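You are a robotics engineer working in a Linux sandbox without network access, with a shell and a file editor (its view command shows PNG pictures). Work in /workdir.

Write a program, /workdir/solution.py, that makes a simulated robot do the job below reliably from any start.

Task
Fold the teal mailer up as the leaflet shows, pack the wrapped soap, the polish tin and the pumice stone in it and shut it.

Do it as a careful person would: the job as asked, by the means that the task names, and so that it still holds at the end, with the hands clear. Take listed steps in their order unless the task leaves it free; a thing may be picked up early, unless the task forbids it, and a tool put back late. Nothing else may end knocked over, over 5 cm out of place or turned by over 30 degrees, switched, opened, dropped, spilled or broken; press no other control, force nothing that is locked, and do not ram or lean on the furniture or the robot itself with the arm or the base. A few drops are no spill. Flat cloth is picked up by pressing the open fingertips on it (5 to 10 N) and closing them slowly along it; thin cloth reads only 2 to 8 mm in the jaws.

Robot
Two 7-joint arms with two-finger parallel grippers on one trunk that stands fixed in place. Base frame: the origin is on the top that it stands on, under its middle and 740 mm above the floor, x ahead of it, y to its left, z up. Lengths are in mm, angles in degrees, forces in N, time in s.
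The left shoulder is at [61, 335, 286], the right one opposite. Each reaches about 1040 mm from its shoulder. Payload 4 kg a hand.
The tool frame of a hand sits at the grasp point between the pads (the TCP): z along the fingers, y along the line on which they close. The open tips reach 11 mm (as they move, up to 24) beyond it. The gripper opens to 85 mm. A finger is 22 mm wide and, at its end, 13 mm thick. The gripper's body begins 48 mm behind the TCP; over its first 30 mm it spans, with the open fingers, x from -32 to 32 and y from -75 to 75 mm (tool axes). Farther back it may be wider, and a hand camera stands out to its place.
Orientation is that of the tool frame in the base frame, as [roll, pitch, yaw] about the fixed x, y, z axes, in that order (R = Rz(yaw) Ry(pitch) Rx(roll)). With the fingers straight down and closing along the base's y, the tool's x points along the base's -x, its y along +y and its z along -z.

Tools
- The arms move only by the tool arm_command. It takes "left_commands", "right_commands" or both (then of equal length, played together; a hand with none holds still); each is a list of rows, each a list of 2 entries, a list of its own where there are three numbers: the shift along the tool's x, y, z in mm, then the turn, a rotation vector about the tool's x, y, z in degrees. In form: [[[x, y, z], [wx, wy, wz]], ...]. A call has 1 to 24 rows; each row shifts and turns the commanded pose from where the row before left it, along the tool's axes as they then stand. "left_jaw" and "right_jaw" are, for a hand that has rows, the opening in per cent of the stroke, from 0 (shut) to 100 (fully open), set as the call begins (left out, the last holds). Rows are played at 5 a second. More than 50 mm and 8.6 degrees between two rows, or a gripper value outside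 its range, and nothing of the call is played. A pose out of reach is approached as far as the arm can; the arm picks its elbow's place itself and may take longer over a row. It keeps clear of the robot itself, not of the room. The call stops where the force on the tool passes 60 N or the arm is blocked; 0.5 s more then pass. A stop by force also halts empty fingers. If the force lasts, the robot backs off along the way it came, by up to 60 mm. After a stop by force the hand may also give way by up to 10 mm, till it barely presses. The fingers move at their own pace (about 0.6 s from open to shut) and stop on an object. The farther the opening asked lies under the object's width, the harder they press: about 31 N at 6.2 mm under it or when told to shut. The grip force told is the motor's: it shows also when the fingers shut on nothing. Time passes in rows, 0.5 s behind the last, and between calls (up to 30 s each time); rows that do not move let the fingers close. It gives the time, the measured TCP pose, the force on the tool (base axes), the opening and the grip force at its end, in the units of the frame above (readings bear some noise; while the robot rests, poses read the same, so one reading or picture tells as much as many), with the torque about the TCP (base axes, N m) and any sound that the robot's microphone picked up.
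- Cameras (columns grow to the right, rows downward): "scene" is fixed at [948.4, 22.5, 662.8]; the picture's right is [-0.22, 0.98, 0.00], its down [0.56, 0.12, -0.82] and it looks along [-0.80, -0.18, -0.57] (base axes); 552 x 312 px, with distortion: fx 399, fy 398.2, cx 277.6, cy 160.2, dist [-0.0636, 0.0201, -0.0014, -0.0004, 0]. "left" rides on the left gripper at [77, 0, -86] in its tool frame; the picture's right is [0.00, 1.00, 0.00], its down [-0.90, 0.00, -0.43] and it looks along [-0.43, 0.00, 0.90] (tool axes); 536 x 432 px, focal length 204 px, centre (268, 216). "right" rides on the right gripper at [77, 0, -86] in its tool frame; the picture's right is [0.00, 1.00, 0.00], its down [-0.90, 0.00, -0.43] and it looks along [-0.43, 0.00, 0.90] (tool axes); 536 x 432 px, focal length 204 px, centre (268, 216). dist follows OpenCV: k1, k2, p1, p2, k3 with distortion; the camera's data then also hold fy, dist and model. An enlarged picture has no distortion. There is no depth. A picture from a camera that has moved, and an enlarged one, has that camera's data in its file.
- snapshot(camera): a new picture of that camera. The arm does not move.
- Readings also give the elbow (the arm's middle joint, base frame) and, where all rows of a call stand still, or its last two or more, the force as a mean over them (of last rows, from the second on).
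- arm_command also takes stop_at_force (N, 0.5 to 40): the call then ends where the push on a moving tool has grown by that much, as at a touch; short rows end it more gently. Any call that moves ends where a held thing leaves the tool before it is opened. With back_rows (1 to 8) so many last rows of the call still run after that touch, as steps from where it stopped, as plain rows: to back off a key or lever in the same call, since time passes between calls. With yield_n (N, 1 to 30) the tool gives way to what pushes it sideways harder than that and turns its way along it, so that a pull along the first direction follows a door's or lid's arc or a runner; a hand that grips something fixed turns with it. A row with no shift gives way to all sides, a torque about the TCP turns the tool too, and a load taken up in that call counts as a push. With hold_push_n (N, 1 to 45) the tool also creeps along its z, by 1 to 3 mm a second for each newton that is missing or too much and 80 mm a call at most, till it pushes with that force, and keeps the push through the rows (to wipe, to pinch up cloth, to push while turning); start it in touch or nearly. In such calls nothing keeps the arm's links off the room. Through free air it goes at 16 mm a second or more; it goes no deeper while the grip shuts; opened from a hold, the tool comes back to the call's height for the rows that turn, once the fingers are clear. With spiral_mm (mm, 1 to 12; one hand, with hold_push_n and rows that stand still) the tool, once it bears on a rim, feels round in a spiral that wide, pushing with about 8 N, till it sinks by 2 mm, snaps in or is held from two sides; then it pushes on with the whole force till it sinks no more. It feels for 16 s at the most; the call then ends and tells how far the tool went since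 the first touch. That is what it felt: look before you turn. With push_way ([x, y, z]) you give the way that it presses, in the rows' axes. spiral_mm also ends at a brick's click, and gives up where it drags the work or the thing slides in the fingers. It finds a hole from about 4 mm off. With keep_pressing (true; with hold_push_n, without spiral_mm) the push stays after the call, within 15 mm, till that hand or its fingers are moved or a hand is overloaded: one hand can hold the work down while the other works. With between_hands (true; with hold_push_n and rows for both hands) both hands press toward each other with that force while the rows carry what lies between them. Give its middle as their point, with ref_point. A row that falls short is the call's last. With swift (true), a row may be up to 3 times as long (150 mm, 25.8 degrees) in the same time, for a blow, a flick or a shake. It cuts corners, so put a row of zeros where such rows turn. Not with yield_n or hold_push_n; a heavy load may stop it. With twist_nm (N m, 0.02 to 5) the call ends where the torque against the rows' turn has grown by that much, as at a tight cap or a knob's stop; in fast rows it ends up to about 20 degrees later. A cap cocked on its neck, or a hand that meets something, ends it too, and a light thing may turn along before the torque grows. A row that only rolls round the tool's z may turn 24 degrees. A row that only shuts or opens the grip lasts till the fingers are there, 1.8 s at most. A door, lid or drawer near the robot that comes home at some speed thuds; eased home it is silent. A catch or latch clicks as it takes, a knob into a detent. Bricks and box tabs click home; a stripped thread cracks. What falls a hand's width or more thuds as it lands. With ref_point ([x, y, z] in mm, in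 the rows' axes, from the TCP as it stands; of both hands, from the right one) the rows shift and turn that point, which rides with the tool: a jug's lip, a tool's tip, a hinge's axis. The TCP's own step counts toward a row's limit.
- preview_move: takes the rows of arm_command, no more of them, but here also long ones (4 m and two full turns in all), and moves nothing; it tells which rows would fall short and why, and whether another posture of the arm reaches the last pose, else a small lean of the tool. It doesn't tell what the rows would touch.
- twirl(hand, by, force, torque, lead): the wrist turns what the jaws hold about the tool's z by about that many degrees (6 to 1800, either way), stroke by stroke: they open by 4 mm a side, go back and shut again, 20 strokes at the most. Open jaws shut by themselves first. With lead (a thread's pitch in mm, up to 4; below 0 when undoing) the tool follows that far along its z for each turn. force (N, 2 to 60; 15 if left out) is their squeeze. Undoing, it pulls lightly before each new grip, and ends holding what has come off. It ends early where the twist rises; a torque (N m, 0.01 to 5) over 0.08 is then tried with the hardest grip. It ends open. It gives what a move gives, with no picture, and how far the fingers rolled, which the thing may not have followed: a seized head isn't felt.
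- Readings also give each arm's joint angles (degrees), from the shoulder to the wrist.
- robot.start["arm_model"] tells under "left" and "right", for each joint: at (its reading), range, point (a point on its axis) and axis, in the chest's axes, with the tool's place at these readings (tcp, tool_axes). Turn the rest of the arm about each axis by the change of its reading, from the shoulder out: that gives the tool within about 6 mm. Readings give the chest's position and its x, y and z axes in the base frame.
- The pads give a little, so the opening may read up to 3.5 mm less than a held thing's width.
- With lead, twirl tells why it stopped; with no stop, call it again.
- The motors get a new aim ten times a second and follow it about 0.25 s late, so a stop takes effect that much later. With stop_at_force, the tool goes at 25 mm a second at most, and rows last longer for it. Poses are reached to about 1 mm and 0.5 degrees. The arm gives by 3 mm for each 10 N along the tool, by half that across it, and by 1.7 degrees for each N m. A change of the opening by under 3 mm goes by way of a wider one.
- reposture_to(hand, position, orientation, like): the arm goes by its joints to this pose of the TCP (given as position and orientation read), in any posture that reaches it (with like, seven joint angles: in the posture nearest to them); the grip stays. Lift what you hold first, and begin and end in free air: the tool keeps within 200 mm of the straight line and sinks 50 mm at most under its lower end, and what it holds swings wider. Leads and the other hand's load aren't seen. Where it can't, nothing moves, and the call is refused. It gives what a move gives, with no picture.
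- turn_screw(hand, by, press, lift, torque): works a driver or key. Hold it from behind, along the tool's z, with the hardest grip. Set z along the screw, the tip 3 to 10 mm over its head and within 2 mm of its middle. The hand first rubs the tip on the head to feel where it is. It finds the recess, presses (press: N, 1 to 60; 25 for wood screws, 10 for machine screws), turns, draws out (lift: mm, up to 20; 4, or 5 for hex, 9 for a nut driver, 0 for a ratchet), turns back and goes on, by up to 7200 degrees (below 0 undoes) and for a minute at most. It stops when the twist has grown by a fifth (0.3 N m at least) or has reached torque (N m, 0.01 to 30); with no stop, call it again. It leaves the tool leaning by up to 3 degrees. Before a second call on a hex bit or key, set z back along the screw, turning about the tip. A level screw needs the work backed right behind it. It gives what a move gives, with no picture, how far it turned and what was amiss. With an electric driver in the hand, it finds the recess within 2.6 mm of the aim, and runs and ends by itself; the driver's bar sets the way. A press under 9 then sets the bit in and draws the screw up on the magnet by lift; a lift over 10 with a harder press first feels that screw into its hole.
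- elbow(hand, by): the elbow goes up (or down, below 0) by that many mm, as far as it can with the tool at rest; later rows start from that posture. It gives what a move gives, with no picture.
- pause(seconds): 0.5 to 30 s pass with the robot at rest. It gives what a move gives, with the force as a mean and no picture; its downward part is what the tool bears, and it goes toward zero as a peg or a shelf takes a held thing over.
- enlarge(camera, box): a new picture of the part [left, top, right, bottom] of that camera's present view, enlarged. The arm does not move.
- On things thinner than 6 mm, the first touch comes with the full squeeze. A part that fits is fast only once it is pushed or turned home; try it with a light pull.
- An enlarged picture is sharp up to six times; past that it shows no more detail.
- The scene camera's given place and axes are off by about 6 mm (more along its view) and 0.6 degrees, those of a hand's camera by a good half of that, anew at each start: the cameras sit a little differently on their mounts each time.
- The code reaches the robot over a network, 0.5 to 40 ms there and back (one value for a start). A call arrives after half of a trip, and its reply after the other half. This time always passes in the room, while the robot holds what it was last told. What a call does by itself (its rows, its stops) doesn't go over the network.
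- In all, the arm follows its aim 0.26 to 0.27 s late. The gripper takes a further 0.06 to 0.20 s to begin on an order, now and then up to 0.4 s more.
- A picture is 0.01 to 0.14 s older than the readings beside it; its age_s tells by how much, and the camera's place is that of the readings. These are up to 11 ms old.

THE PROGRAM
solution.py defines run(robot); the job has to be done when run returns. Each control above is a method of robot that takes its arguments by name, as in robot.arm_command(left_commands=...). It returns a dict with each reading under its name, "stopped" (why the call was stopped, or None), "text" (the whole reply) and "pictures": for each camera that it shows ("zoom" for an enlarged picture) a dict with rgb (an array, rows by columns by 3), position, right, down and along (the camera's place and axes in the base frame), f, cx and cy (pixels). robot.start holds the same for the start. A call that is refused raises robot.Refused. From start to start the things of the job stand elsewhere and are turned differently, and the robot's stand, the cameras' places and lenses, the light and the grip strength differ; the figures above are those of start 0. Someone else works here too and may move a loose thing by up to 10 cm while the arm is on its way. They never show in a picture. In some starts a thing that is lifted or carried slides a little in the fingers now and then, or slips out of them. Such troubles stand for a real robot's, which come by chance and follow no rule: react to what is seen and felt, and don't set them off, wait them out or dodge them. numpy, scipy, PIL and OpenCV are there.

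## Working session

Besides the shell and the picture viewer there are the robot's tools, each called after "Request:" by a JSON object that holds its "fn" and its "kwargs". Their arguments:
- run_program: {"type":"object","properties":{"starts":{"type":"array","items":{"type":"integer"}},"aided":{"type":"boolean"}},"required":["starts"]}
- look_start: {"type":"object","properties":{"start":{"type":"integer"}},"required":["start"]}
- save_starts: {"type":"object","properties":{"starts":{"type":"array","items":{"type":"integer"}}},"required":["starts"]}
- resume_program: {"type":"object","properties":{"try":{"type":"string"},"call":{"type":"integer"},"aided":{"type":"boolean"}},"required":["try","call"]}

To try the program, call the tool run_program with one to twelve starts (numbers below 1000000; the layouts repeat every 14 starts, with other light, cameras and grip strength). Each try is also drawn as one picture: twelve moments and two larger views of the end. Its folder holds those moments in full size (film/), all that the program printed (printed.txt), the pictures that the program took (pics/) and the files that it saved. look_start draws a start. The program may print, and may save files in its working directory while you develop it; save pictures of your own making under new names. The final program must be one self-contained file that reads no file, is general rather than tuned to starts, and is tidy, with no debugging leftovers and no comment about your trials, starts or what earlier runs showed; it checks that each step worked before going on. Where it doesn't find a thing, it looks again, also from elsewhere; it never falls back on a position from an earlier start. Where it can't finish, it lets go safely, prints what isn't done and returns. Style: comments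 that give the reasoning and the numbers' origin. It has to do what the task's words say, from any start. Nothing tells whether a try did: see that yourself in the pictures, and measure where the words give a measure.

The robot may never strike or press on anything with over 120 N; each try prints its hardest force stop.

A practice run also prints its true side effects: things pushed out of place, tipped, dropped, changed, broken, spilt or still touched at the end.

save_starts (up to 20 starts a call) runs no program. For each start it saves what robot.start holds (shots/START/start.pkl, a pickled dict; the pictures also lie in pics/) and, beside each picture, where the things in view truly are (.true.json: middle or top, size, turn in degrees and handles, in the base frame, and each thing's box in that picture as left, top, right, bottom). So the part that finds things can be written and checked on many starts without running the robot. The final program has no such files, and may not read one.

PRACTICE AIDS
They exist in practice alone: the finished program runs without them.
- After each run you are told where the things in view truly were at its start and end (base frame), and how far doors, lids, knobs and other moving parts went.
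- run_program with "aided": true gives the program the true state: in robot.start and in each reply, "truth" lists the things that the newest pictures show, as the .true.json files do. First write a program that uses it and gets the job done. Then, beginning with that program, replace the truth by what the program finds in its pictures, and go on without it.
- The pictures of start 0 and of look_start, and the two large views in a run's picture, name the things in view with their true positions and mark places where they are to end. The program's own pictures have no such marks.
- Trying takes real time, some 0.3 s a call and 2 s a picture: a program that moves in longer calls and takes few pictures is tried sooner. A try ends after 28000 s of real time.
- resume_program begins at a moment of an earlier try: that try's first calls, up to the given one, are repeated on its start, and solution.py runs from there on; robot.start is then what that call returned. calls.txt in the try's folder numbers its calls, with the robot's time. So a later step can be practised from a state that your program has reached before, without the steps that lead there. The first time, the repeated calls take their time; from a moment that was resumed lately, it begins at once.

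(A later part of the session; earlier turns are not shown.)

View /tmp/l192.png

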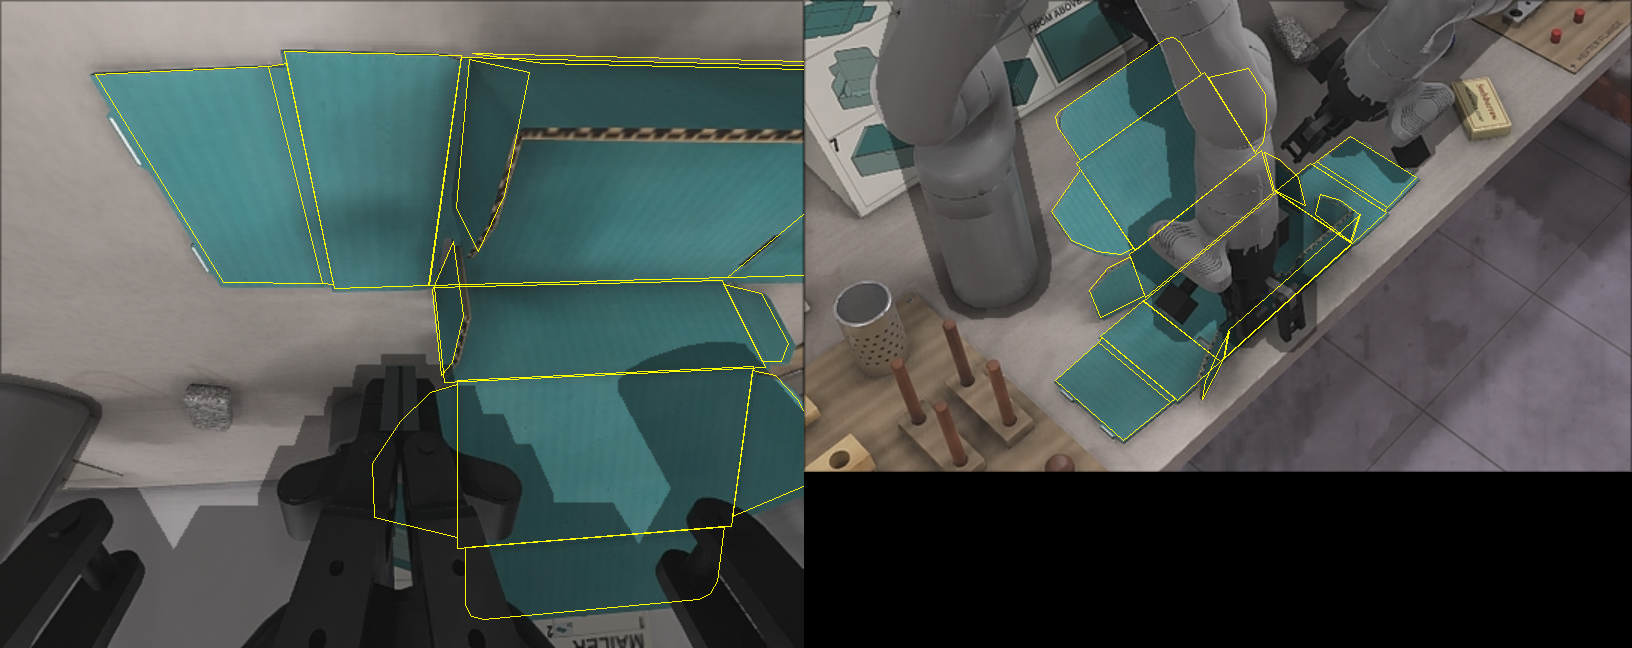

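```bash
cd /workdir; ls; wc -l s/*.py; cat s/geo.py s/rig.py
```

```text
__pycache__
b
backup
dev
lg
mk
mont.py
pics
runs
s
shots
solution.py
src
start0
x
  237 s/eyes.py
  273 s/geo.py
  269 s/handle.py
  297 s/plan.py
  183 s/rig.py
  425 s/steps.py
   94 s/watch.py
 1778 total
"""Folds the teal mailer, packs the soap, the polish tin and the pumice stone, and shuts it.

The mailer's frame has its origin under the middle of the floor panel, u along the floor's length and
v toward the lid. Lengths are in mm, angles in degrees, forces in N.

A crease springs back: it rests at about 0.6 of the angle that it was held at. So every flap is folded
far beyond its place. One hand does that while the other holds the card. The hands are bulky and the
arms stand close to the work, so before each step a planner chooses where the mailer is to lie, which
hand works and how both are turned. The cameras then fit a model of the card to its teal outline.
"""
import contextlib
import functools
import itertools
from types import SimpleNamespace

import cv2
import numpy as np
from scipy import ndimage
from scipy.spatial import cKDTree
from scipy.spatial.transform import Rotation

U, V, Z = np.eye(3)
HANDS = ("left", "right")


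class Failed(Exception):
    """A step did not work."""


def sn(a):
    return np.sin(np.radians(a))


def cs(a):
    return np.cos(np.radians(a))


def size(v):
    return np.linalg.norm(v, axis=-1)


def unit(v):
    return np.asarray(v, float) / size(v)[..., None]


def bearing(v):
    return np.degrees(np.arctan2(v[1], v[0]))


def heading(deg):
    return np.array([cs(deg), sn(deg), 0])


def rot(axis, deg):
    x, y, z = unit(axis)
    k = np.array([[0, -z, y], [z, 0, -x], [-y, x, 0]])
    return np.eye(3) + sn(deg) * k + (1 - cs(deg)) * k @ k


def wrap(deg):
    return (deg + 180) % 360 - 180


def ramp(values, zero, one):
    return np.clip((values - zero) / (one - zero), 0, 1)


def other(hand):
    return HANDS[hand == "left"]


def shifted(pose, by):
    return pose[0] + by, pose[1]


def lifted(points, z):
    points = np.asarray(points, float)
    return np.concatenate([points, np.full(points.shape[:-1] + (1,), z)], -1)


def thinned(points, step):
    return points[np.unique((points / step).round(), axis=0, return_index=True)[1]]


def table(*columns):
    """All combinations, one in each row."""
    return np.array(list(itertools.product(*columns)), float).reshape(-1, len(columns))


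class Frame:
    """A place and a turn on the bench."""

    def __init__(self, x, y, yaw):
        self.c, self.yaw, self.R, self.row = np.array([x, y, 0.0]), yaw, rot(Z, yaw), np.array([[x, y, yaw]], float)

    def out(self, p):
        return np.asarray(p, float) @ self.R.T + self.c

    def inv(self, p):
        return (np.asarray(p, float) - self.c) @ self.R

    def pose(self, pose):
        return self.out(pose[0]), self.R @ pose[1]

    def local(self, pose):
        return self.inv(pose[0]), self.R.T @ pose[1]

    def toward(self, goal):
        """Places on the straight way to another frame."""
        way = goal.row - self.row
        way[0, 2] = wrap(way[0, 2])
        return self.row + np.linspace(0, 1, 2 + int(self.off(goal.row)[0] / 20))[:, None] * way

    def off(self, places):
        """About how far a corner of the box is from where it would be at these places."""
        return size(places[:, :2] - self.c[:2]) + 2 * abs(wrap(places[:, 2] - self.yaw))


def spins(places):
    """Many frames at once are `places`: rows of x, y and yaw."""
    c, s = cs(places[:, 2]), sn(places[:, 2])
    return np.stack([c, -s, 0 * c, s, c, 0 * c, 0 * c, 0 * c, 0 * c + 1], 1).reshape(-1, 3, 3)


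def spread(places, points):
    return points @ spins(places).transpose(0, 2, 1) + lifted(places[:, None, :2], 0)


# --------------------------------------------------------------- the mailer
def mirrored(half):
    return half + [(-u, v) for u, v in half[::-1]]


# The blank, measured in pictures; the card is 3 mm thick. name: (parent, point on the crease, axis, outline)
# The floor's own angle tips it up about the back crease. Each end strip is outer wall, top and inner wall.
PANELS = {
    "floor": (None, (0, 56.5), -U, mirrored([(103.5, -56.5), (103.5, 56.5)])),
    "front": ("floor", (0, -56.5), -U, mirrored([(11, -116.5), (100, -116.5), (100, -56.5)])),
    "back": ("floor", (0, 56.5), U, mirrored([(100, 56.5), (100, 117.5)])),
    "lid": ("back", (0, 117.5), U, mirrored([(92, 117.5), (92, 226.5)])),
    "tuck": ("lid", (0, 226.5), U, mirrored([(87, 226.5), (87, 268), (83, 277), (75, 280.5)])),
}
EAR = [(100, 59.5), (151, 59.5), (151, 98.5), (126, 113), (100, 114)]
for side in (1, -1):
    for flap, carrier, crease, outline in (
        ("front ear", "front", 100, [(u, -v) for u, v in EAR]),
        ("back ear", "back", 100, EAR),
        ("outer", "floor", 103.5, [(103.5, -57), (164, -57), (164, 57), (103.5, 57)]),
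        ("top", ("outer", side), 164, [(164, -54), (170.5, -53), (170.5, 53), (164, 54)]),
        ("inner", ("top", side), 170.5, [(170.5, -53), (229, -50), (229, 50), (170.5, 53)]),
        ("wing", "lid", 92, [(92, 120), (108, 124), (126, 141), (143, 166), (143, 201), (92, 219)]),
    ):
        PANELS[flap, side] = (carrier, (side * crease, 0), -side * V, [(side * u, v) for u, v in outline])


def along_outline(corners, step):
    corners = np.asarray(corners, float)
    return np.vstack([np.linspace(a, b, max(1, int(size(b - a) / step)), endpoint=False)
                      for a, b in zip(corners, np.roll(corners, -1, 0))])


def depth_in(corners, points):
    polygon = np.asarray(corners, np.float32)
    return np.array([cv2.pointPolygonTest(polygon, (float(u), float(v)), True) for u, v in points])


def face_of(corners, step=14):
    spans = [np.arange(a + step / 2, b, step) for a, b in zip(np.min(corners, 0), np.max(corners, 0))]
    inside = table(*spans)
    return lifted(np.vstack([along_outline(corners, step / 2), inside[depth_in(corners, inside) > 0]]), 1.5)


def rim_of(corners):
    points = along_outline(corners, 6)
    ahead = np.roll(points, -1, 0) - points
    return np.stack([lifted(points + ahead / 2, 0), lifted(points + ahead / 2, 3), lifted(points + ahead, 0)], 1)


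FACES = {name: face_of(panel[3]) for name, panel in PANELS.items()}
RIMS = {name: rim_of(panel[3]) for name, panel in PANELS.items()}
CORNERS = {name: np.vstack([lifted(panel[3], 0), lifted(panel[3], 3)]) for name, panel in PANELS.items()}


def placed(folds):
    """For each panel, the (R, t) that carries it from the flat blank to where the fold angles put it."""
    moves = {None: (np.eye(3), folds.get("slide", 0) * V)}
    for name, (parent, pivot, axis, _) in PANELS.items():
        R, t = moves[parent]
        pivot = np.array([*pivot, 1.5])
        Q = R @ rot(axis, folds[name]) if folds.get(name) else R
        moves[name] = Q, R @ pivot + t - Q @ pivot
    return {name: moves[name] for name in PANELS}


def folded(points, folds):
    return [points[name] @ R.T + t for name, (R, t) in placed(folds).items()]


def card(folds):
    return np.vstack(folded(FACES, folds))


# -------------------------------------------------------------- the gripper
def tip_z(width):
    """How far the tips reach beyond the TCP: they swing on 57 mm links."""
    return np.sqrt(57.15 ** 2 - (width / 2 - 5.5) ** 2) - 32.9


def tool(camera, forward=0, side=0):
    """Fingers down, camera toward that azimuth; then the wrist leans to -v and to +u."""
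    x = heading(camera)
    return rot(U, forward) @ rot(V, side) @ np.column_stack([x, np.cross(-Z, x), -Z])


def tips_at(point, R, width):
    """The pose that puts the middle between the fingertips on a point."""
    return np.asarray(point, float) - R[:, 2] * tip_z(width), R


def pad_at(point, R, width, toward):
    """The pose that puts the tip of one pad, the one on the side `toward`, on a point."""
    return tips_at(np.asarray(point, float) - R[:, 1] * np.sign(R[:, 1] @ toward) * width / 2, R, width)


FINGERS = 8  # so many of the hull's boxes are the fingers


def hull(width):
    """The hand as boxes (x0, x1, y0, y1, z0, z1) in the tool frame, measured in pictures of it."""
    h, t = width / 2, tip_z(width)
    half = [(-11, 11, h, h + 6, t - 37, t), (-11, 11, h, h + 15, t - 44, t - 7),
            (-11, 11, h, h + 21, t - 44, t - 20), (-11, 11, h, h + 27, t - 44, t - 33),
            (-11, 11, h + 10, h + 31, t - 57, t - 44), (-15, 15, 0.6 * h + 2, h + 13, -48, t - 44),
            (-19, 19, 0, 0.6 * h + 20, -70, -48), (-16, 16, 57, 75, -92, -35), (-14, 14, 30, 60, -92, -78)]
    boxes = [b for x0, x1, y0, y1, z0, z1 in half for b in ((x0, x1, y0, y1, z0, z1), (x0, x1, -y1, -y0, z0, z1))]
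    return np.array(boxes + [(-30, 30, -30, 30, -75, -48), (-38, 38, -38, 38, -150, -75), (-58, -38, -14, 14, -115, -75),
                             (38, 91, -13, 13, -108, -72), (38, 85, -43, 43, -165, -130), (-44, 44, -44, 44, -340, -150)], float)


# The edges of one finger, from the tip of its pad's face; it lies toward +y, and its back slopes by 22 degrees.
FINGER = np.array([(x, y, -z) for x in (-11, -4, 4, 11) for z in np.arange(0, 52, 3.5)
                   for y in (0, np.interp(z, (0, 7, 51), (6.5, 13, 31)))])
SHUT = np.vstack([FINGER, FINGER * (1, -1, 1)])


def touching(name, folds, at, R, shape):
    """Where a shape that is turned by R just touches a panel's outer face, opposite the blank's point `at`."""
    Q, t = placed(folds)[name]
    local = shape @ R.T @ Q
    depth = depth_in(PANELS[name][3], local[:, :2] + at)
    return Q @ (*at, -local[depth >= min(-1, depth.max()), 2].max()) + t


def gap(pose, boxes, points):
    """Least distance from points to the boxes of a hand; below 0 inside."""
    p = (points - pose[0]) @ pose[1]
    p = p[(abs(p[:, :2]).max(1) < 125) & (p[:, 2] < 70)]
    d = np.maximum(boxes[:, None, 0::2] - p, p - boxes[:, None, 1::2])
    return (size(np.maximum(d, 0)) + np.minimum(d.max(2), 0)).min(initial=30)


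def points_on(boxes, shares=(0, 1)):
    return boxes[:, None, 0::2] + table(shares, shares, shares) * (boxes[:, None, 1::2] - boxes[:, None, 0::2])


@functools.cache
def skin_at(width):
    return thinned(np.vstack([*points_on(hull(width)[:-6]), *points_on(hull(width)[-6:], (0, 0.5, 1))]), 5)


def skin(pose, width):
    """Points all over a hand."""
    return skin_at(round(width)) @ pose[1].T + pose[0]


# ----------------------------------------------------------------- the arms
UPPER_ARM, FOREARM, WRIST = 421, 314, 310  # shoulder to elbow to wrist to TCP, from the arm model
MAST_PLATE = np.array([(-30, 75, -30, 30, 50, 95)])  # the camera mast stands at the origin; this juts out of its foot


def joints(shoulder, p, R):
    """Elbow and wrist for tool poses, with the elbow at its highest."""
    wrist = p - WRIST * R[..., 2]
    span, ahead = size(wrist - shoulder)[..., None], unit(wrist - shoulder)
    along = np.minimum(UPPER_ARM, (UPPER_ARM ** 2 - FOREARM ** 2 + span ** 2) / (2 * span))
    up = np.sqrt(np.maximum(0, UPPER_ARM ** 2 - along ** 2))
    return shoulder + along * ahead + up * unit(Z - ahead * ahead[..., 2:]), wrist


def links(shoulder, p, R):
    """Points along the middle of the arm, from the shoulder to the gripper's body."""
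    chain = np.broadcast_arrays(shoulder, *joints(shoulder, p, R), p - 150 * R[..., 2])
    return np.concatenate([np.linspace(a, b, n, axis=-2) for a, b, n in zip(chain, chain[1:], (9, 8, 4))], -2)


def slack(shoulder, p, R):
    """How far poses are from the arm's limits, in mm or half degrees; below 0 out of reach.

    The elbow's stop keeps the wrist 245 mm from the shoulder, the wrist bends by 117 degrees, and
    the last joint has its stop where the camera points to the inside of that bend."""
    elbow, wrist = joints(shoulder, p, R)
    span, fore = size(wrist - shoulder), unit(wrist - elbow)
    bend = np.degrees(np.arccos(np.clip((fore * R[..., 2]).sum(-1), -1, 1)))
    inside = 0.15 * (shoulder - wrist) * (1, 1, 0) / span[..., None] - fore
    roll = abs(np.degrees(np.arctan2((inside * R[..., 1]).sum(-1), (inside * R[..., 0]).sum(-1))))
    return np.minimum(np.minimum(span - 258, 722 - span), np.minimum(2 * (110 - bend), roll - 15))


def tube(a, b, radius):
    across = np.linalg.svd([b - a])[2][1:]
    return (np.linspace(a, b, 12)[:, None] + radius * np.array([heading(t)[:2] for t in range(0, 360, 30)]) @ across).reshape(-1, 3)


def between(start, path, mm, deg):
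    """Poses along a path, no more than so many mm and degrees apart."""
    (p, R), out = start, []
    for q, Q in path:
        turn = Rotation.from_matrix(R.T @ Q).as_rotvec()
        n = max(1, int(np.ceil(max(size(q - p) / mm, np.degrees(size(turn)) / deg) - 1e-6)))
        shares = np.arange(1, n + 1)[:, None] / n
        out += zip(p + (q - p) * shares, R @ Rotation.from_rotvec(turn * shares).as_matrix())
        p, R = q, Q
    return out


def as_rows(start, poses):
    return [[(R.T @ (q - p)).tolist(), Rotation.from_matrix(R.T @ Q).as_rotvec(degrees=True).tolist()]
            for (p, R), (q, Q) in zip([start] + poses, poses)]


class Rig:
    """The robot, driven by poses in the base frame. `aim` is the pose that each hand was last told."""

    def __init__(self, robot):
        self.robot, self.now, self.heard = robot, robot.start, ""
        self.chest = np.array(robot.start["chest axes"], float), np.array(robot.start["chest position"], float)
        self.shoulder = {}
        for hand in HANDS:
            points = self.chain(hand)[0]
            self.shoulder[hand] = np.array([*points[0, :2], points[1, 2]])
        self.aim = {hand: self.pose(hand) for hand in HANDS}

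    def pose(self, hand):
        turn = Rotation.from_euler("xyz", self.now[hand + "_orientation"], degrees=True)
        return np.array(self.now[hand + "_position"], float), turn.as_matrix()

    def force(self, hand):
        return np.array(self.now[hand + "_ft_force"], float)

    def width(self, hand):
        return float(np.clip(self.now[hand + "_width"], 0, 85))

    def chain(self, hand):
        """Where the joints are now, and their axes."""
        model = self.robot.start["arm_model"][hand]
        R, t, points, axes = self.chest[0].T, self.chest[1], [], []
        for point, axis, turn in zip(model["point"], model["axis"], np.subtract(self.now[hand + "_joint angles"], model["at"])):
            points.append(R @ point + t)
            axes.append(R @ axis)
            R = R @ rot(axis, turn)
            t = points[-1] - R @ point
        return np.array(points), np.array(axes)

    def parts(self, camera):
        """The robot as that camera may see it: convex clouds of points."""
        parts = [tube(Z * 0, Z * 55, 52), tube(Z * 55, Z * 700, 30), *points_on(MAST_PLATE)]
        for hand in HANDS:
            (p, R), boxes, points = self.pose(hand), hull(self.width(hand)), self.chain(hand)[0]
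            spine = [self.shoulder[hand] * (1, 1, 0), self.shoulder[hand], points[3], points[5], p - 150 * R[:, 2]]
            parts += [tube(a, b, 52) for a, b in zip(spine, spine[1:3 if hand == camera else 5])]
            parts += list(points_on(boxes[:-5 if hand == camera else -1]) @ R.T + p)
        return parts

    def call(self, name, **arguments):
        self.now = {**self.now, **getattr(self.robot, name)(**arguments)}
        self.heard += self.now["text"]
        return self.now

    def move(self, paths, mm=45, deg=8, jaws=None, **options):
        """Follows a path with one hand or both; `jaws` are openings in mm. False if it ended at an awaited touch."""
        poses = {hand: between(self.aim[hand], path, mm, deg) for hand, path in paths.items()}
        count = max(map(len, poses.values()))
        poses = {hand: p + p[-1:] * (count - len(p)) for hand, p in poses.items()}
        jaws = {hand + "_jaw": float(np.clip(width / 0.85, 0, 100)) for hand, width in (jaws or {}).items()}
        for first in range(0, count, 24):
            part = {hand: p[first:first + 24] for hand, p in poses.items()}
            rows = {hand + "_commands": as_rows(self.aim[hand], p) for hand, p in part.items()}
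            stopped = self.call("arm_command", **rows, **jaws, **options)["stopped"]
            self.aim.update({hand: p[-1] for hand, p in part.items()})
            if stopped or "out of reach" in self.now["text"]:
                idle = {hand: [self.aim[hand]] for hand in HANDS if hand not in paths}
                self.aim = {hand: self.pose(hand) for hand in HANDS}  # a stop also ends the other hand's push
                if stopped and "held thing" in stopped:
                    # Spread fingers that come off the card read like a grip that lets go. Real grips are checked by their width.
                    row = min(count - 1, first + int(stopped.split("row ")[1].split()[0]) - 1)
                    if idle:
                        self.move(idle, 5)
                    return self.move({hand: p[row:] for hand, p in poses.items()}, mm, deg, **options)
                if stopped and "stop_at_force" in options:
                    return False
                raise Failed(stopped or "a pose was out of reach")
            jaws = {}
        return True

    def shift(self, hand, by, **options):
        return self.move({hand: [shifted(self.aim[hand], by)]}, **options)

    def jaws(self, hand, width, rows=3):
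        self.move({hand: [self.aim[hand]] * rows}, jaws={hand: width})

    def bear(self, hand, force):
        """Lowers or lifts a hand till it bears down with that force; the arm gives 0.3 mm a newton. Gives the way that it took."""
        way = 0 * Z
        for _ in range(8):
            missing = force - self.force(hand)[2]
            if abs(missing) < 3:
                return way
            step = -Z * np.clip(missing, -30, 30) * 0.28
            self.shift(hand, step)
            way = way + step
        if force > 5 and self.force(hand)[2] < force / 2:
            raise Failed("there is nothing to bear on")
        return way

    def reaches(self, hand, path):
        """Asks the robot whether its arm can follow a path from where it is."""
        poses = between(self.aim[hand], path, 1000, 100)
        poses = [poses[i] for i in np.unique(np.linspace(0, len(poses) - 1, 24).round().astype(int))]
        try:
            return "fall short" not in self.robot.preview_move(**{hand + "_commands": as_rows(self.aim[hand], poses)})["text"]
        except self.robot.Refused:
            return False

    def settle(self, hand):
        """In free air: takes out what a stop has left between the aim and the real pose."""
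        goal = self.aim[hand]
        for _ in range(3):
            p, R = self.pose(hand)
            if size(p - goal[0]) < 2.2 and Rotation.from_matrix(R.T @ goal[1]).magnitude() < np.radians(1.1):
                return
            if size(self.force(hand)) > 12:
                break
            self.aim[hand] = p, R
            self.move({hand: [goal]})
        raise Failed("the arm was held up on its way")

    def unwind(self):
        """Turns the hands till their last joints are in the middle of their range, and lifts the elbows."""
        paths = {}
        for hand, (p, R) in self.aim.items():
            needed = -self.now[hand + "_joint angles"][6] * np.sign(self.chain(hand)[1][6, 2])
            turn = needed + wrap(bearing(p - self.shoulder[hand]) - bearing(R[:, 0]) - needed)
            paths[hand] = [(p, rot(Z, turn * i / 4) @ R) for i in range(1, 5)]
        self.move(paths)
        for hand in HANDS:
            self.call("elbow", hand=hand, by=300)
```

```bash
cd /workdir; cat s/eyes.py
```

```text
# ------------------------------------------------------------------- seeing
class Chart:
    """A grid on the bench."""

    def __init__(self, centre, half, step):
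        self.step, self.corner = step, np.array(centre[:2], float) - half
        self.shape = tuple((np.full(2, 2) * half / step + 1).astype(int))
        self.xy = np.stack(np.indices(self.shape), -1) * step + self.corner

    def read(self, values, points):
        i = np.clip(((points[..., :2] - self.corner) / self.step + 0.5).astype(int), 0, np.array(self.shape) - 1)
        return values[i[..., 0], i[..., 1]]


BENCH = Chart((250, 0), (500, 850), 4)  # all that the hands reach


def paint(mask, outlines):
    for corners in outlines:
        if len(corners) > 2:
            cv2.fillConvexPoly(mask, cv2.convexHull(np.clip(8 * corners, -1e5, 1e5).astype(np.int32)), 1, shift=3)
    return mask


def sample(image, pixels):
    """Values at rows of pixels; 0 outside the picture."""
    return cv2.remap(image, np.float32(pixels), None, cv2.INTER_LINEAR) if len(pixels) else np.zeros(pixels.shape[:-1])


class View:
    """A picture. `mount` is how its camera sits other than told: three shifts (mm) and three turns (degrees)."""

    def __init__(self, camera, picture, mount, robot_parts):
        self.camera, self.mount = camera, mount
        self.position = np.array(picture["position"], float)
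        self.axes = np.array([picture["right"], picture["down"], picture["along"]], float)
        self.f = np.array([picture["f"], picture.get("fy") or picture["f"]])
        self.centre = np.array([picture["cx"], picture["cy"]])
        self.rgb = np.array(picture["rgb"], np.float32)
        if picture.get("dist") is not None:
            lens = np.array([[self.f[0], 0, self.centre[0]], [0, self.f[1], self.centre[1]], [0, 0, 1]])
            self.rgb = cv2.undistort(self.rgb, lens, np.array(picture["dist"], float))
        r, g, b = np.moveaxis(cv2.GaussianBlur(self.rgb, (0, 0), 0.7), -1, 0)
        # (g - r) / (g + r) is 0.2 and more on the card, also in shade, and below 0.05 on bench, floor and robot.
        self.green = g - r
        self.teal = (g - r > 0.1 * (g + r) + 2) & (abs(b - g) < 0.17 * g + 3)
        self.tint = np.dstack([np.log((r + 8) / (g + 8)), np.log((b + 8) / (g + 8))])
        robot = paint(np.zeros(g.shape, np.uint8), [self.project(p[self.depth(p) > 15]) for p in robot_parts])
        self.open = np.float32(cv2.dilate(robot, np.ones((9, 9), np.uint8)) == 0)
        self.open[[0, -1]] = self.open[:, [0, -1]] = 0
        self.vote = np.where(self.teal, 1, -self.open)

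    def depth(self, points):
        return (points - self.position) @ self.axes[2]

    def project(self, points):
        d = ((points - self.position) @ self.axes.T - self.mount[:3]) @ Rotation.from_rotvec(self.mount[3:], True).as_matrix()
        return d[..., :2] / np.maximum(d[..., 2:], 1) * self.f + self.centre

    def shadow(self, corners):
        """Which pixels the panels cover."""
        return paint(np.zeros(self.teal.shape, np.uint8), [self.project(c) for c in corners])

    def edges(self, rim, corners, reach):
        """Looks for the card's outline up to `reach` mm beside where the model has it.

        Gives the rim points that should show, on which face of the card, the way out in the picture, the
        size of a pixel in mm, and the pixels where the outline is (nan where none was found)."""
        pixels, depth, covered = self.project(rim), self.depth(rim[:, 0]), np.float32(self.shadow(corners))
        out = (pixels[:, 2] - pixels[:, 0])[:, ::-1] * (1, -1)
        out /= size(out)[:, None] + 1e-9
        out *= np.where(sample(covered, pixels[:, :1] + 4 * out[:, None]) < sample(covered, pixels[:, :1] - 4 * out[:, None]), 1, -1)
        face = (((pixels[:, 1] - pixels[:, 0]) * out).sum(1) > 0).astype(int)
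        at = pixels[np.arange(len(rim)), face]
        probes = at[:, None] + np.array([[-3], [2.5], [6]]) * out[:, None]
        index = np.flatnonzero((abs(sample(covered, probes) - (1, 0, 0)).sum(1) < 0.2)
                               & (sample(self.open, probes)[:, 1] > 0.9) & (depth > 40))
        at, out, pixel = at[index], out[index], depth[index] / self.f[0]
        steps = np.arange(-45, 45.1, 0.5)
        line = at[:, None] + steps[:, None] * out[:, None]
        drop = -ndimage.gaussian_filter1d(sample(self.green, line), 2, axis=1, order=1)
        teal, other_stuff = sample(self.vote, line) > 0, sample(self.vote, line) < 0
        away = abs(steps) / np.maximum(2.5, reach / pixel)[:, None]
        score = drop * np.roll(teal, 6, 1) * np.roll(other_stuff, -6, 1) * np.maximum(0, 1 - away ** 2) ** 0.2
        peak = drop * (abs(steps - steps[score.argmax(1), None]) < 1.1)
        peak = np.maximum(0, peak - 0.8 * peak.max(1, keepdims=True)) + 1e-9
        found = at + out * (peak @ steps / peak.sum(1))[:, None]
        found[score.max(1) < 1] = np.nan
        return index, face[index], out, pixel, found


def shape_of(M, folds):
    """The card's rim points (lower face, upper face, a step along the rim) and its panels' corners, in the base frame."""
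    return M.out(np.vstack(folded(RIMS, folds))), [M.out(corners) for corners in folded(CORNERS, folds)]


def search(views, centre, folds, far, turns):
    """The places within `far` mm where the card would lie on most teal, best first."""
    points, chart = card(folds)[::11], Chart(centre, far, 12)
    found = []
    for yaw in turns:
        spots = points @ rot(Z, yaw).T + lifted(chart.xy.reshape(-1, 1, 2), 0)
        score = sum(sample(view.vote, view.project(spots)).mean(1) for view in views)
        found.append((score.max(), Frame(*chart.xy.reshape(-1, 2)[score.argmax()], yaw)))
    return [M for _, M in sorted(found, key=lambda f: -f[0])]


def fit(views, M, folds, doubt, loose=None, mounts=()):
    """Draws the model's outline onto the outline in the pictures.

    `doubt` (mm) and `loose` (degrees for each fold) say how far it may be off; `mounts` are cameras
    to calibrate, each with its tolerances. Gives place, folds and the share of the outline that fits."""
    loose = loose or {}
    first = np.concatenate([[*M.c[:2], M.yaw], [folds.get(name, 0) for name in loose], *[m for m, _ in mounts]])
    sigma = np.concatenate([[doubt, doubt, doubt / 2], list(loose.values()), *[s for _, s in mounts]])

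    def take(x):
        for i, (mount, _) in enumerate(mounts):
            mount[:] = x[3 + len(loose) + 6 * i:][:6]
        return Frame(*x[:3]), {**folds, **dict(zip(loose, x[3:]))}

    def misses(rim, matches):
        return np.concatenate([((view.project(rim[i, face]) - found) * out).sum(1) * pixel
                               for view, (i, face, out, pixel, found) in zip(views, matches)])

    x = first.copy()
    for reach in np.geomspace(max(3 * doubt, 1.5 * max([0, *loose.values()]), 6), 3, 7):
        rim, corners = shape_of(*take(x))
        matches = [view.edges(rim, corners, reach) for view in views]
        miss = misses(rim, matches)
        slopes = np.column_stack([misses(shape_of(*take(x + 0.05 * d))[0], matches) - miss for d in np.eye(len(x))]) / 0.05
        good = np.isfinite(miss)
        # Neighbouring rim points err together, so that each counts like one of 3 mm or 2 pixels.
        noise = np.hypot(3, 2 * np.concatenate([m[3] for m in matches]))[good]
        step = np.zeros(len(x))
        for _ in range(5):
            weight = 1 / noise ** 2 / (1 + ((miss[good] + slopes[good] @ step) / (reach / 2.5)) ** 2)
            weighted = slopes[good].T * weight
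            step = np.linalg.solve(weighted @ slopes[good] + np.diag(sigma ** -2), (first - x) / sigma ** 2 - weighted @ miss[good])
        x += step
    return *take(x), float((abs(miss[good]) < 2.5).sum() / (len(miss) + 10))


def mismatch(views, M, folds):
    """The area (cm2, over all views) where model and teal differ."""
    corners = shape_of(M, folds)[1]
    return sum(((view.shadow(corners) != view.teal) * view.open).sum() * (view.depth(M.c) / view.f[0]) ** 2 for view in views) / 100


def bench_tint(views, M):
    """The colour that one camera gives the bench: the commonest one round the flat blank."""
    colours = []
    for view in views:
        beside = ndimage.distance_transform_edt(view.shadow(shape_of(M, {})[1]) == 0) * view.depth(M.c) / view.f[0]
        colours.append(view.tint[(beside > 10) & (beside < 50) & (view.vote < 0)])
    colours = np.vstack(colours)
    tint = np.median(colours, 0)
    for _ in range(3):
        tint = np.median(colours[size(colours - tint) < 0.08], 0)
    return tint


def blend(views, images, chart, z):
    """The mean of images on a level plane, the sharper ones counting more, and where any shows it with under 5 mm a pixel."""
    total, count, points = 0, 0, lifted(chart.xy, z)
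    for view, image in zip(views, images):
        pixels, sharpness = view.project(points), view.position[2] * view.f[0] / ((points - view.position) ** 2).sum(2)
        weight = (sample(view.open, pixels) > 0.99) * sharpness ** 2
        total, count = total + weight[..., None] * np.atleast_3d(sample(np.float32(image), pixels)), count + weight
    seen = count > 0.2 ** 2
    return *np.moveaxis(total, 2, 0) / np.where(seen, count, np.inf), seen


def bench_layout(views, tints, M):
    """The bench's near edge (outward normal, distance), and the cells of BENCH that are bare and that are taken."""
    # Shade leaves the bench's tint within 0.04; the neighbours' boards and the room's floor are 0.15 off.
    strange, seen = blend(views, [ramp(size(view.tint - tints[view.camera]), 0.04, 0.12) for view in views], BENCH, 0)
    blank = paint(np.zeros(BENCH.shape, np.uint8), [(c[:, :2] - BENCH.corner)[:, ::-1] / BENCH.step for c in shape_of(M, {})[1]])
    blank = ndimage.binary_dilation(blank, iterations=3)
    near = seen & ~blank & (size(BENCH.xy - M.c[:2]) < 550)
    places, gain, lines = BENCH.xy[near] - M.c[:2], strange[near] - 0.5, []
    for angle in np.arange(0, 360, 0.5):  # the longest line with bench on this side and other colours beyond
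        normal = heading(angle)
        profile = np.cumsum(np.bincount(np.maximum(places @ normal[:2], 0).astype(int), gain, 400)[:400])
        step = (profile[60:] + profile[:-60] - 2 * profile[30:-30]) * (2 - normal @ M.R @ V)
        lines.append((step.max(), normal, M.c @ normal + 30 + step.argmax()))
    _, normal, distance = max(lines, key=lambda line: line[0])
    on_bench = BENCH.xy @ normal[:2] < distance - 10
    return normal, distance, on_bench & (blank | seen & (strange < 0.5)), on_bench & ~blank & (strange > 0.7)


# length, width, and the height at which a thing's colour gives its middle from any side; all are 18 mm tall
THINGS = {"wrapped soap": (88, 50, 9), "polish tin": (54, 54, 14), "pumice stone": (80, 36, 10)}


def likeness(view, name, tints):
    """How much each pixel looks like a thing: cream, blue, or speckled grey."""
    red, blue = np.moveaxis(view.tint - tints[view.camera], -1, 0)
    if name == "wrapped soap":
        return ramp(blue, -0.06, -0.14) * ramp(red + 0.2 * blue, 0.08, 0.03) * ~view.teal
    if name == "polish tin":
        return ramp(blue, 0.22, 0.34) * ramp(red, -0.1, -0.2)
    light = cv2.GaussianBlur(np.log(view.rgb.sum(2) + 30), (0, 0), 0.6)
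    speckle = cv2.medianBlur(abs(light - cv2.medianBlur(light, 5)), 5)
    return ramp(speckle, 0.006, 0.018) * ramp(np.hypot(red, blue), 0.16, 0.1)


def footprint(name, xy):
    """Distance from a thing's outline, for points in its own frame; below 0 inside."""
    length, width, _ = THINGS[name]
    if length == width:
        return size(xy[..., :2]) - width / 2
    over = abs(xy[..., :2]) - (length / 2, width / 2)
    return size(np.maximum(over, 0)) + np.minimum(over.max(-1), 0)


def find(views, tints, name, chart, above=0, allowed=None):
    """Where a thing's shape is most filled with its look and least ringed by it or by wood. Gives place and score (1 at best)."""
    looks = [likeness(view, name, tints) for view in views]
    looks = [np.dstack([look, np.maximum(look, 0.5 * ramp(view.tint[..., 1] - tints[view.camera][1], -0.06, -0.14))])
             for view, look in zip(views, looks)]
    turns = np.arange(0, 180, 10) if THINGS[name][0] > THINGS[name][1] else np.zeros(1)
    for ring_from in (4, 0):  # first the right spot, then the exact place
        like, unlike, seen = blend(views, looks, chart, THINGS[name][2] + above)
        window, best = Chart((0, 0), 64, chart.step), (-np.inf,)
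        barred = 0 if allowed is None else 1.0 * ~BENCH.read(allowed, chart.xy)
        for yaw in turns:
            beside, score = footprint(name, window.xy @ rot(Z, yaw)[:2, :2]), -barred
            inside = ramp(beside / chart.step, 0.5, -0.5)
            for image, part in ((like, inside), (-unlike, (1 - inside) * (beside > ring_from - 1) * (beside < ring_from + 14))):
                total, shown = (cv2.filter2D(np.float32(a), -1, part / part.sum(), borderType=cv2.BORDER_CONSTANT) for a in (image, seen))
                score = score + total / np.maximum(shown, 0.6)
            best = max(best, (score.max(), *chart.xy.reshape(-1, 2)[score.argmax()], yaw))
        chart, turns = Chart(best[1:3], 76, 1), best[3] + (np.arange(-8, 8.1, 1) if len(turns) > 1 else turns)
    return Frame(*best[1:]), best[0]
```

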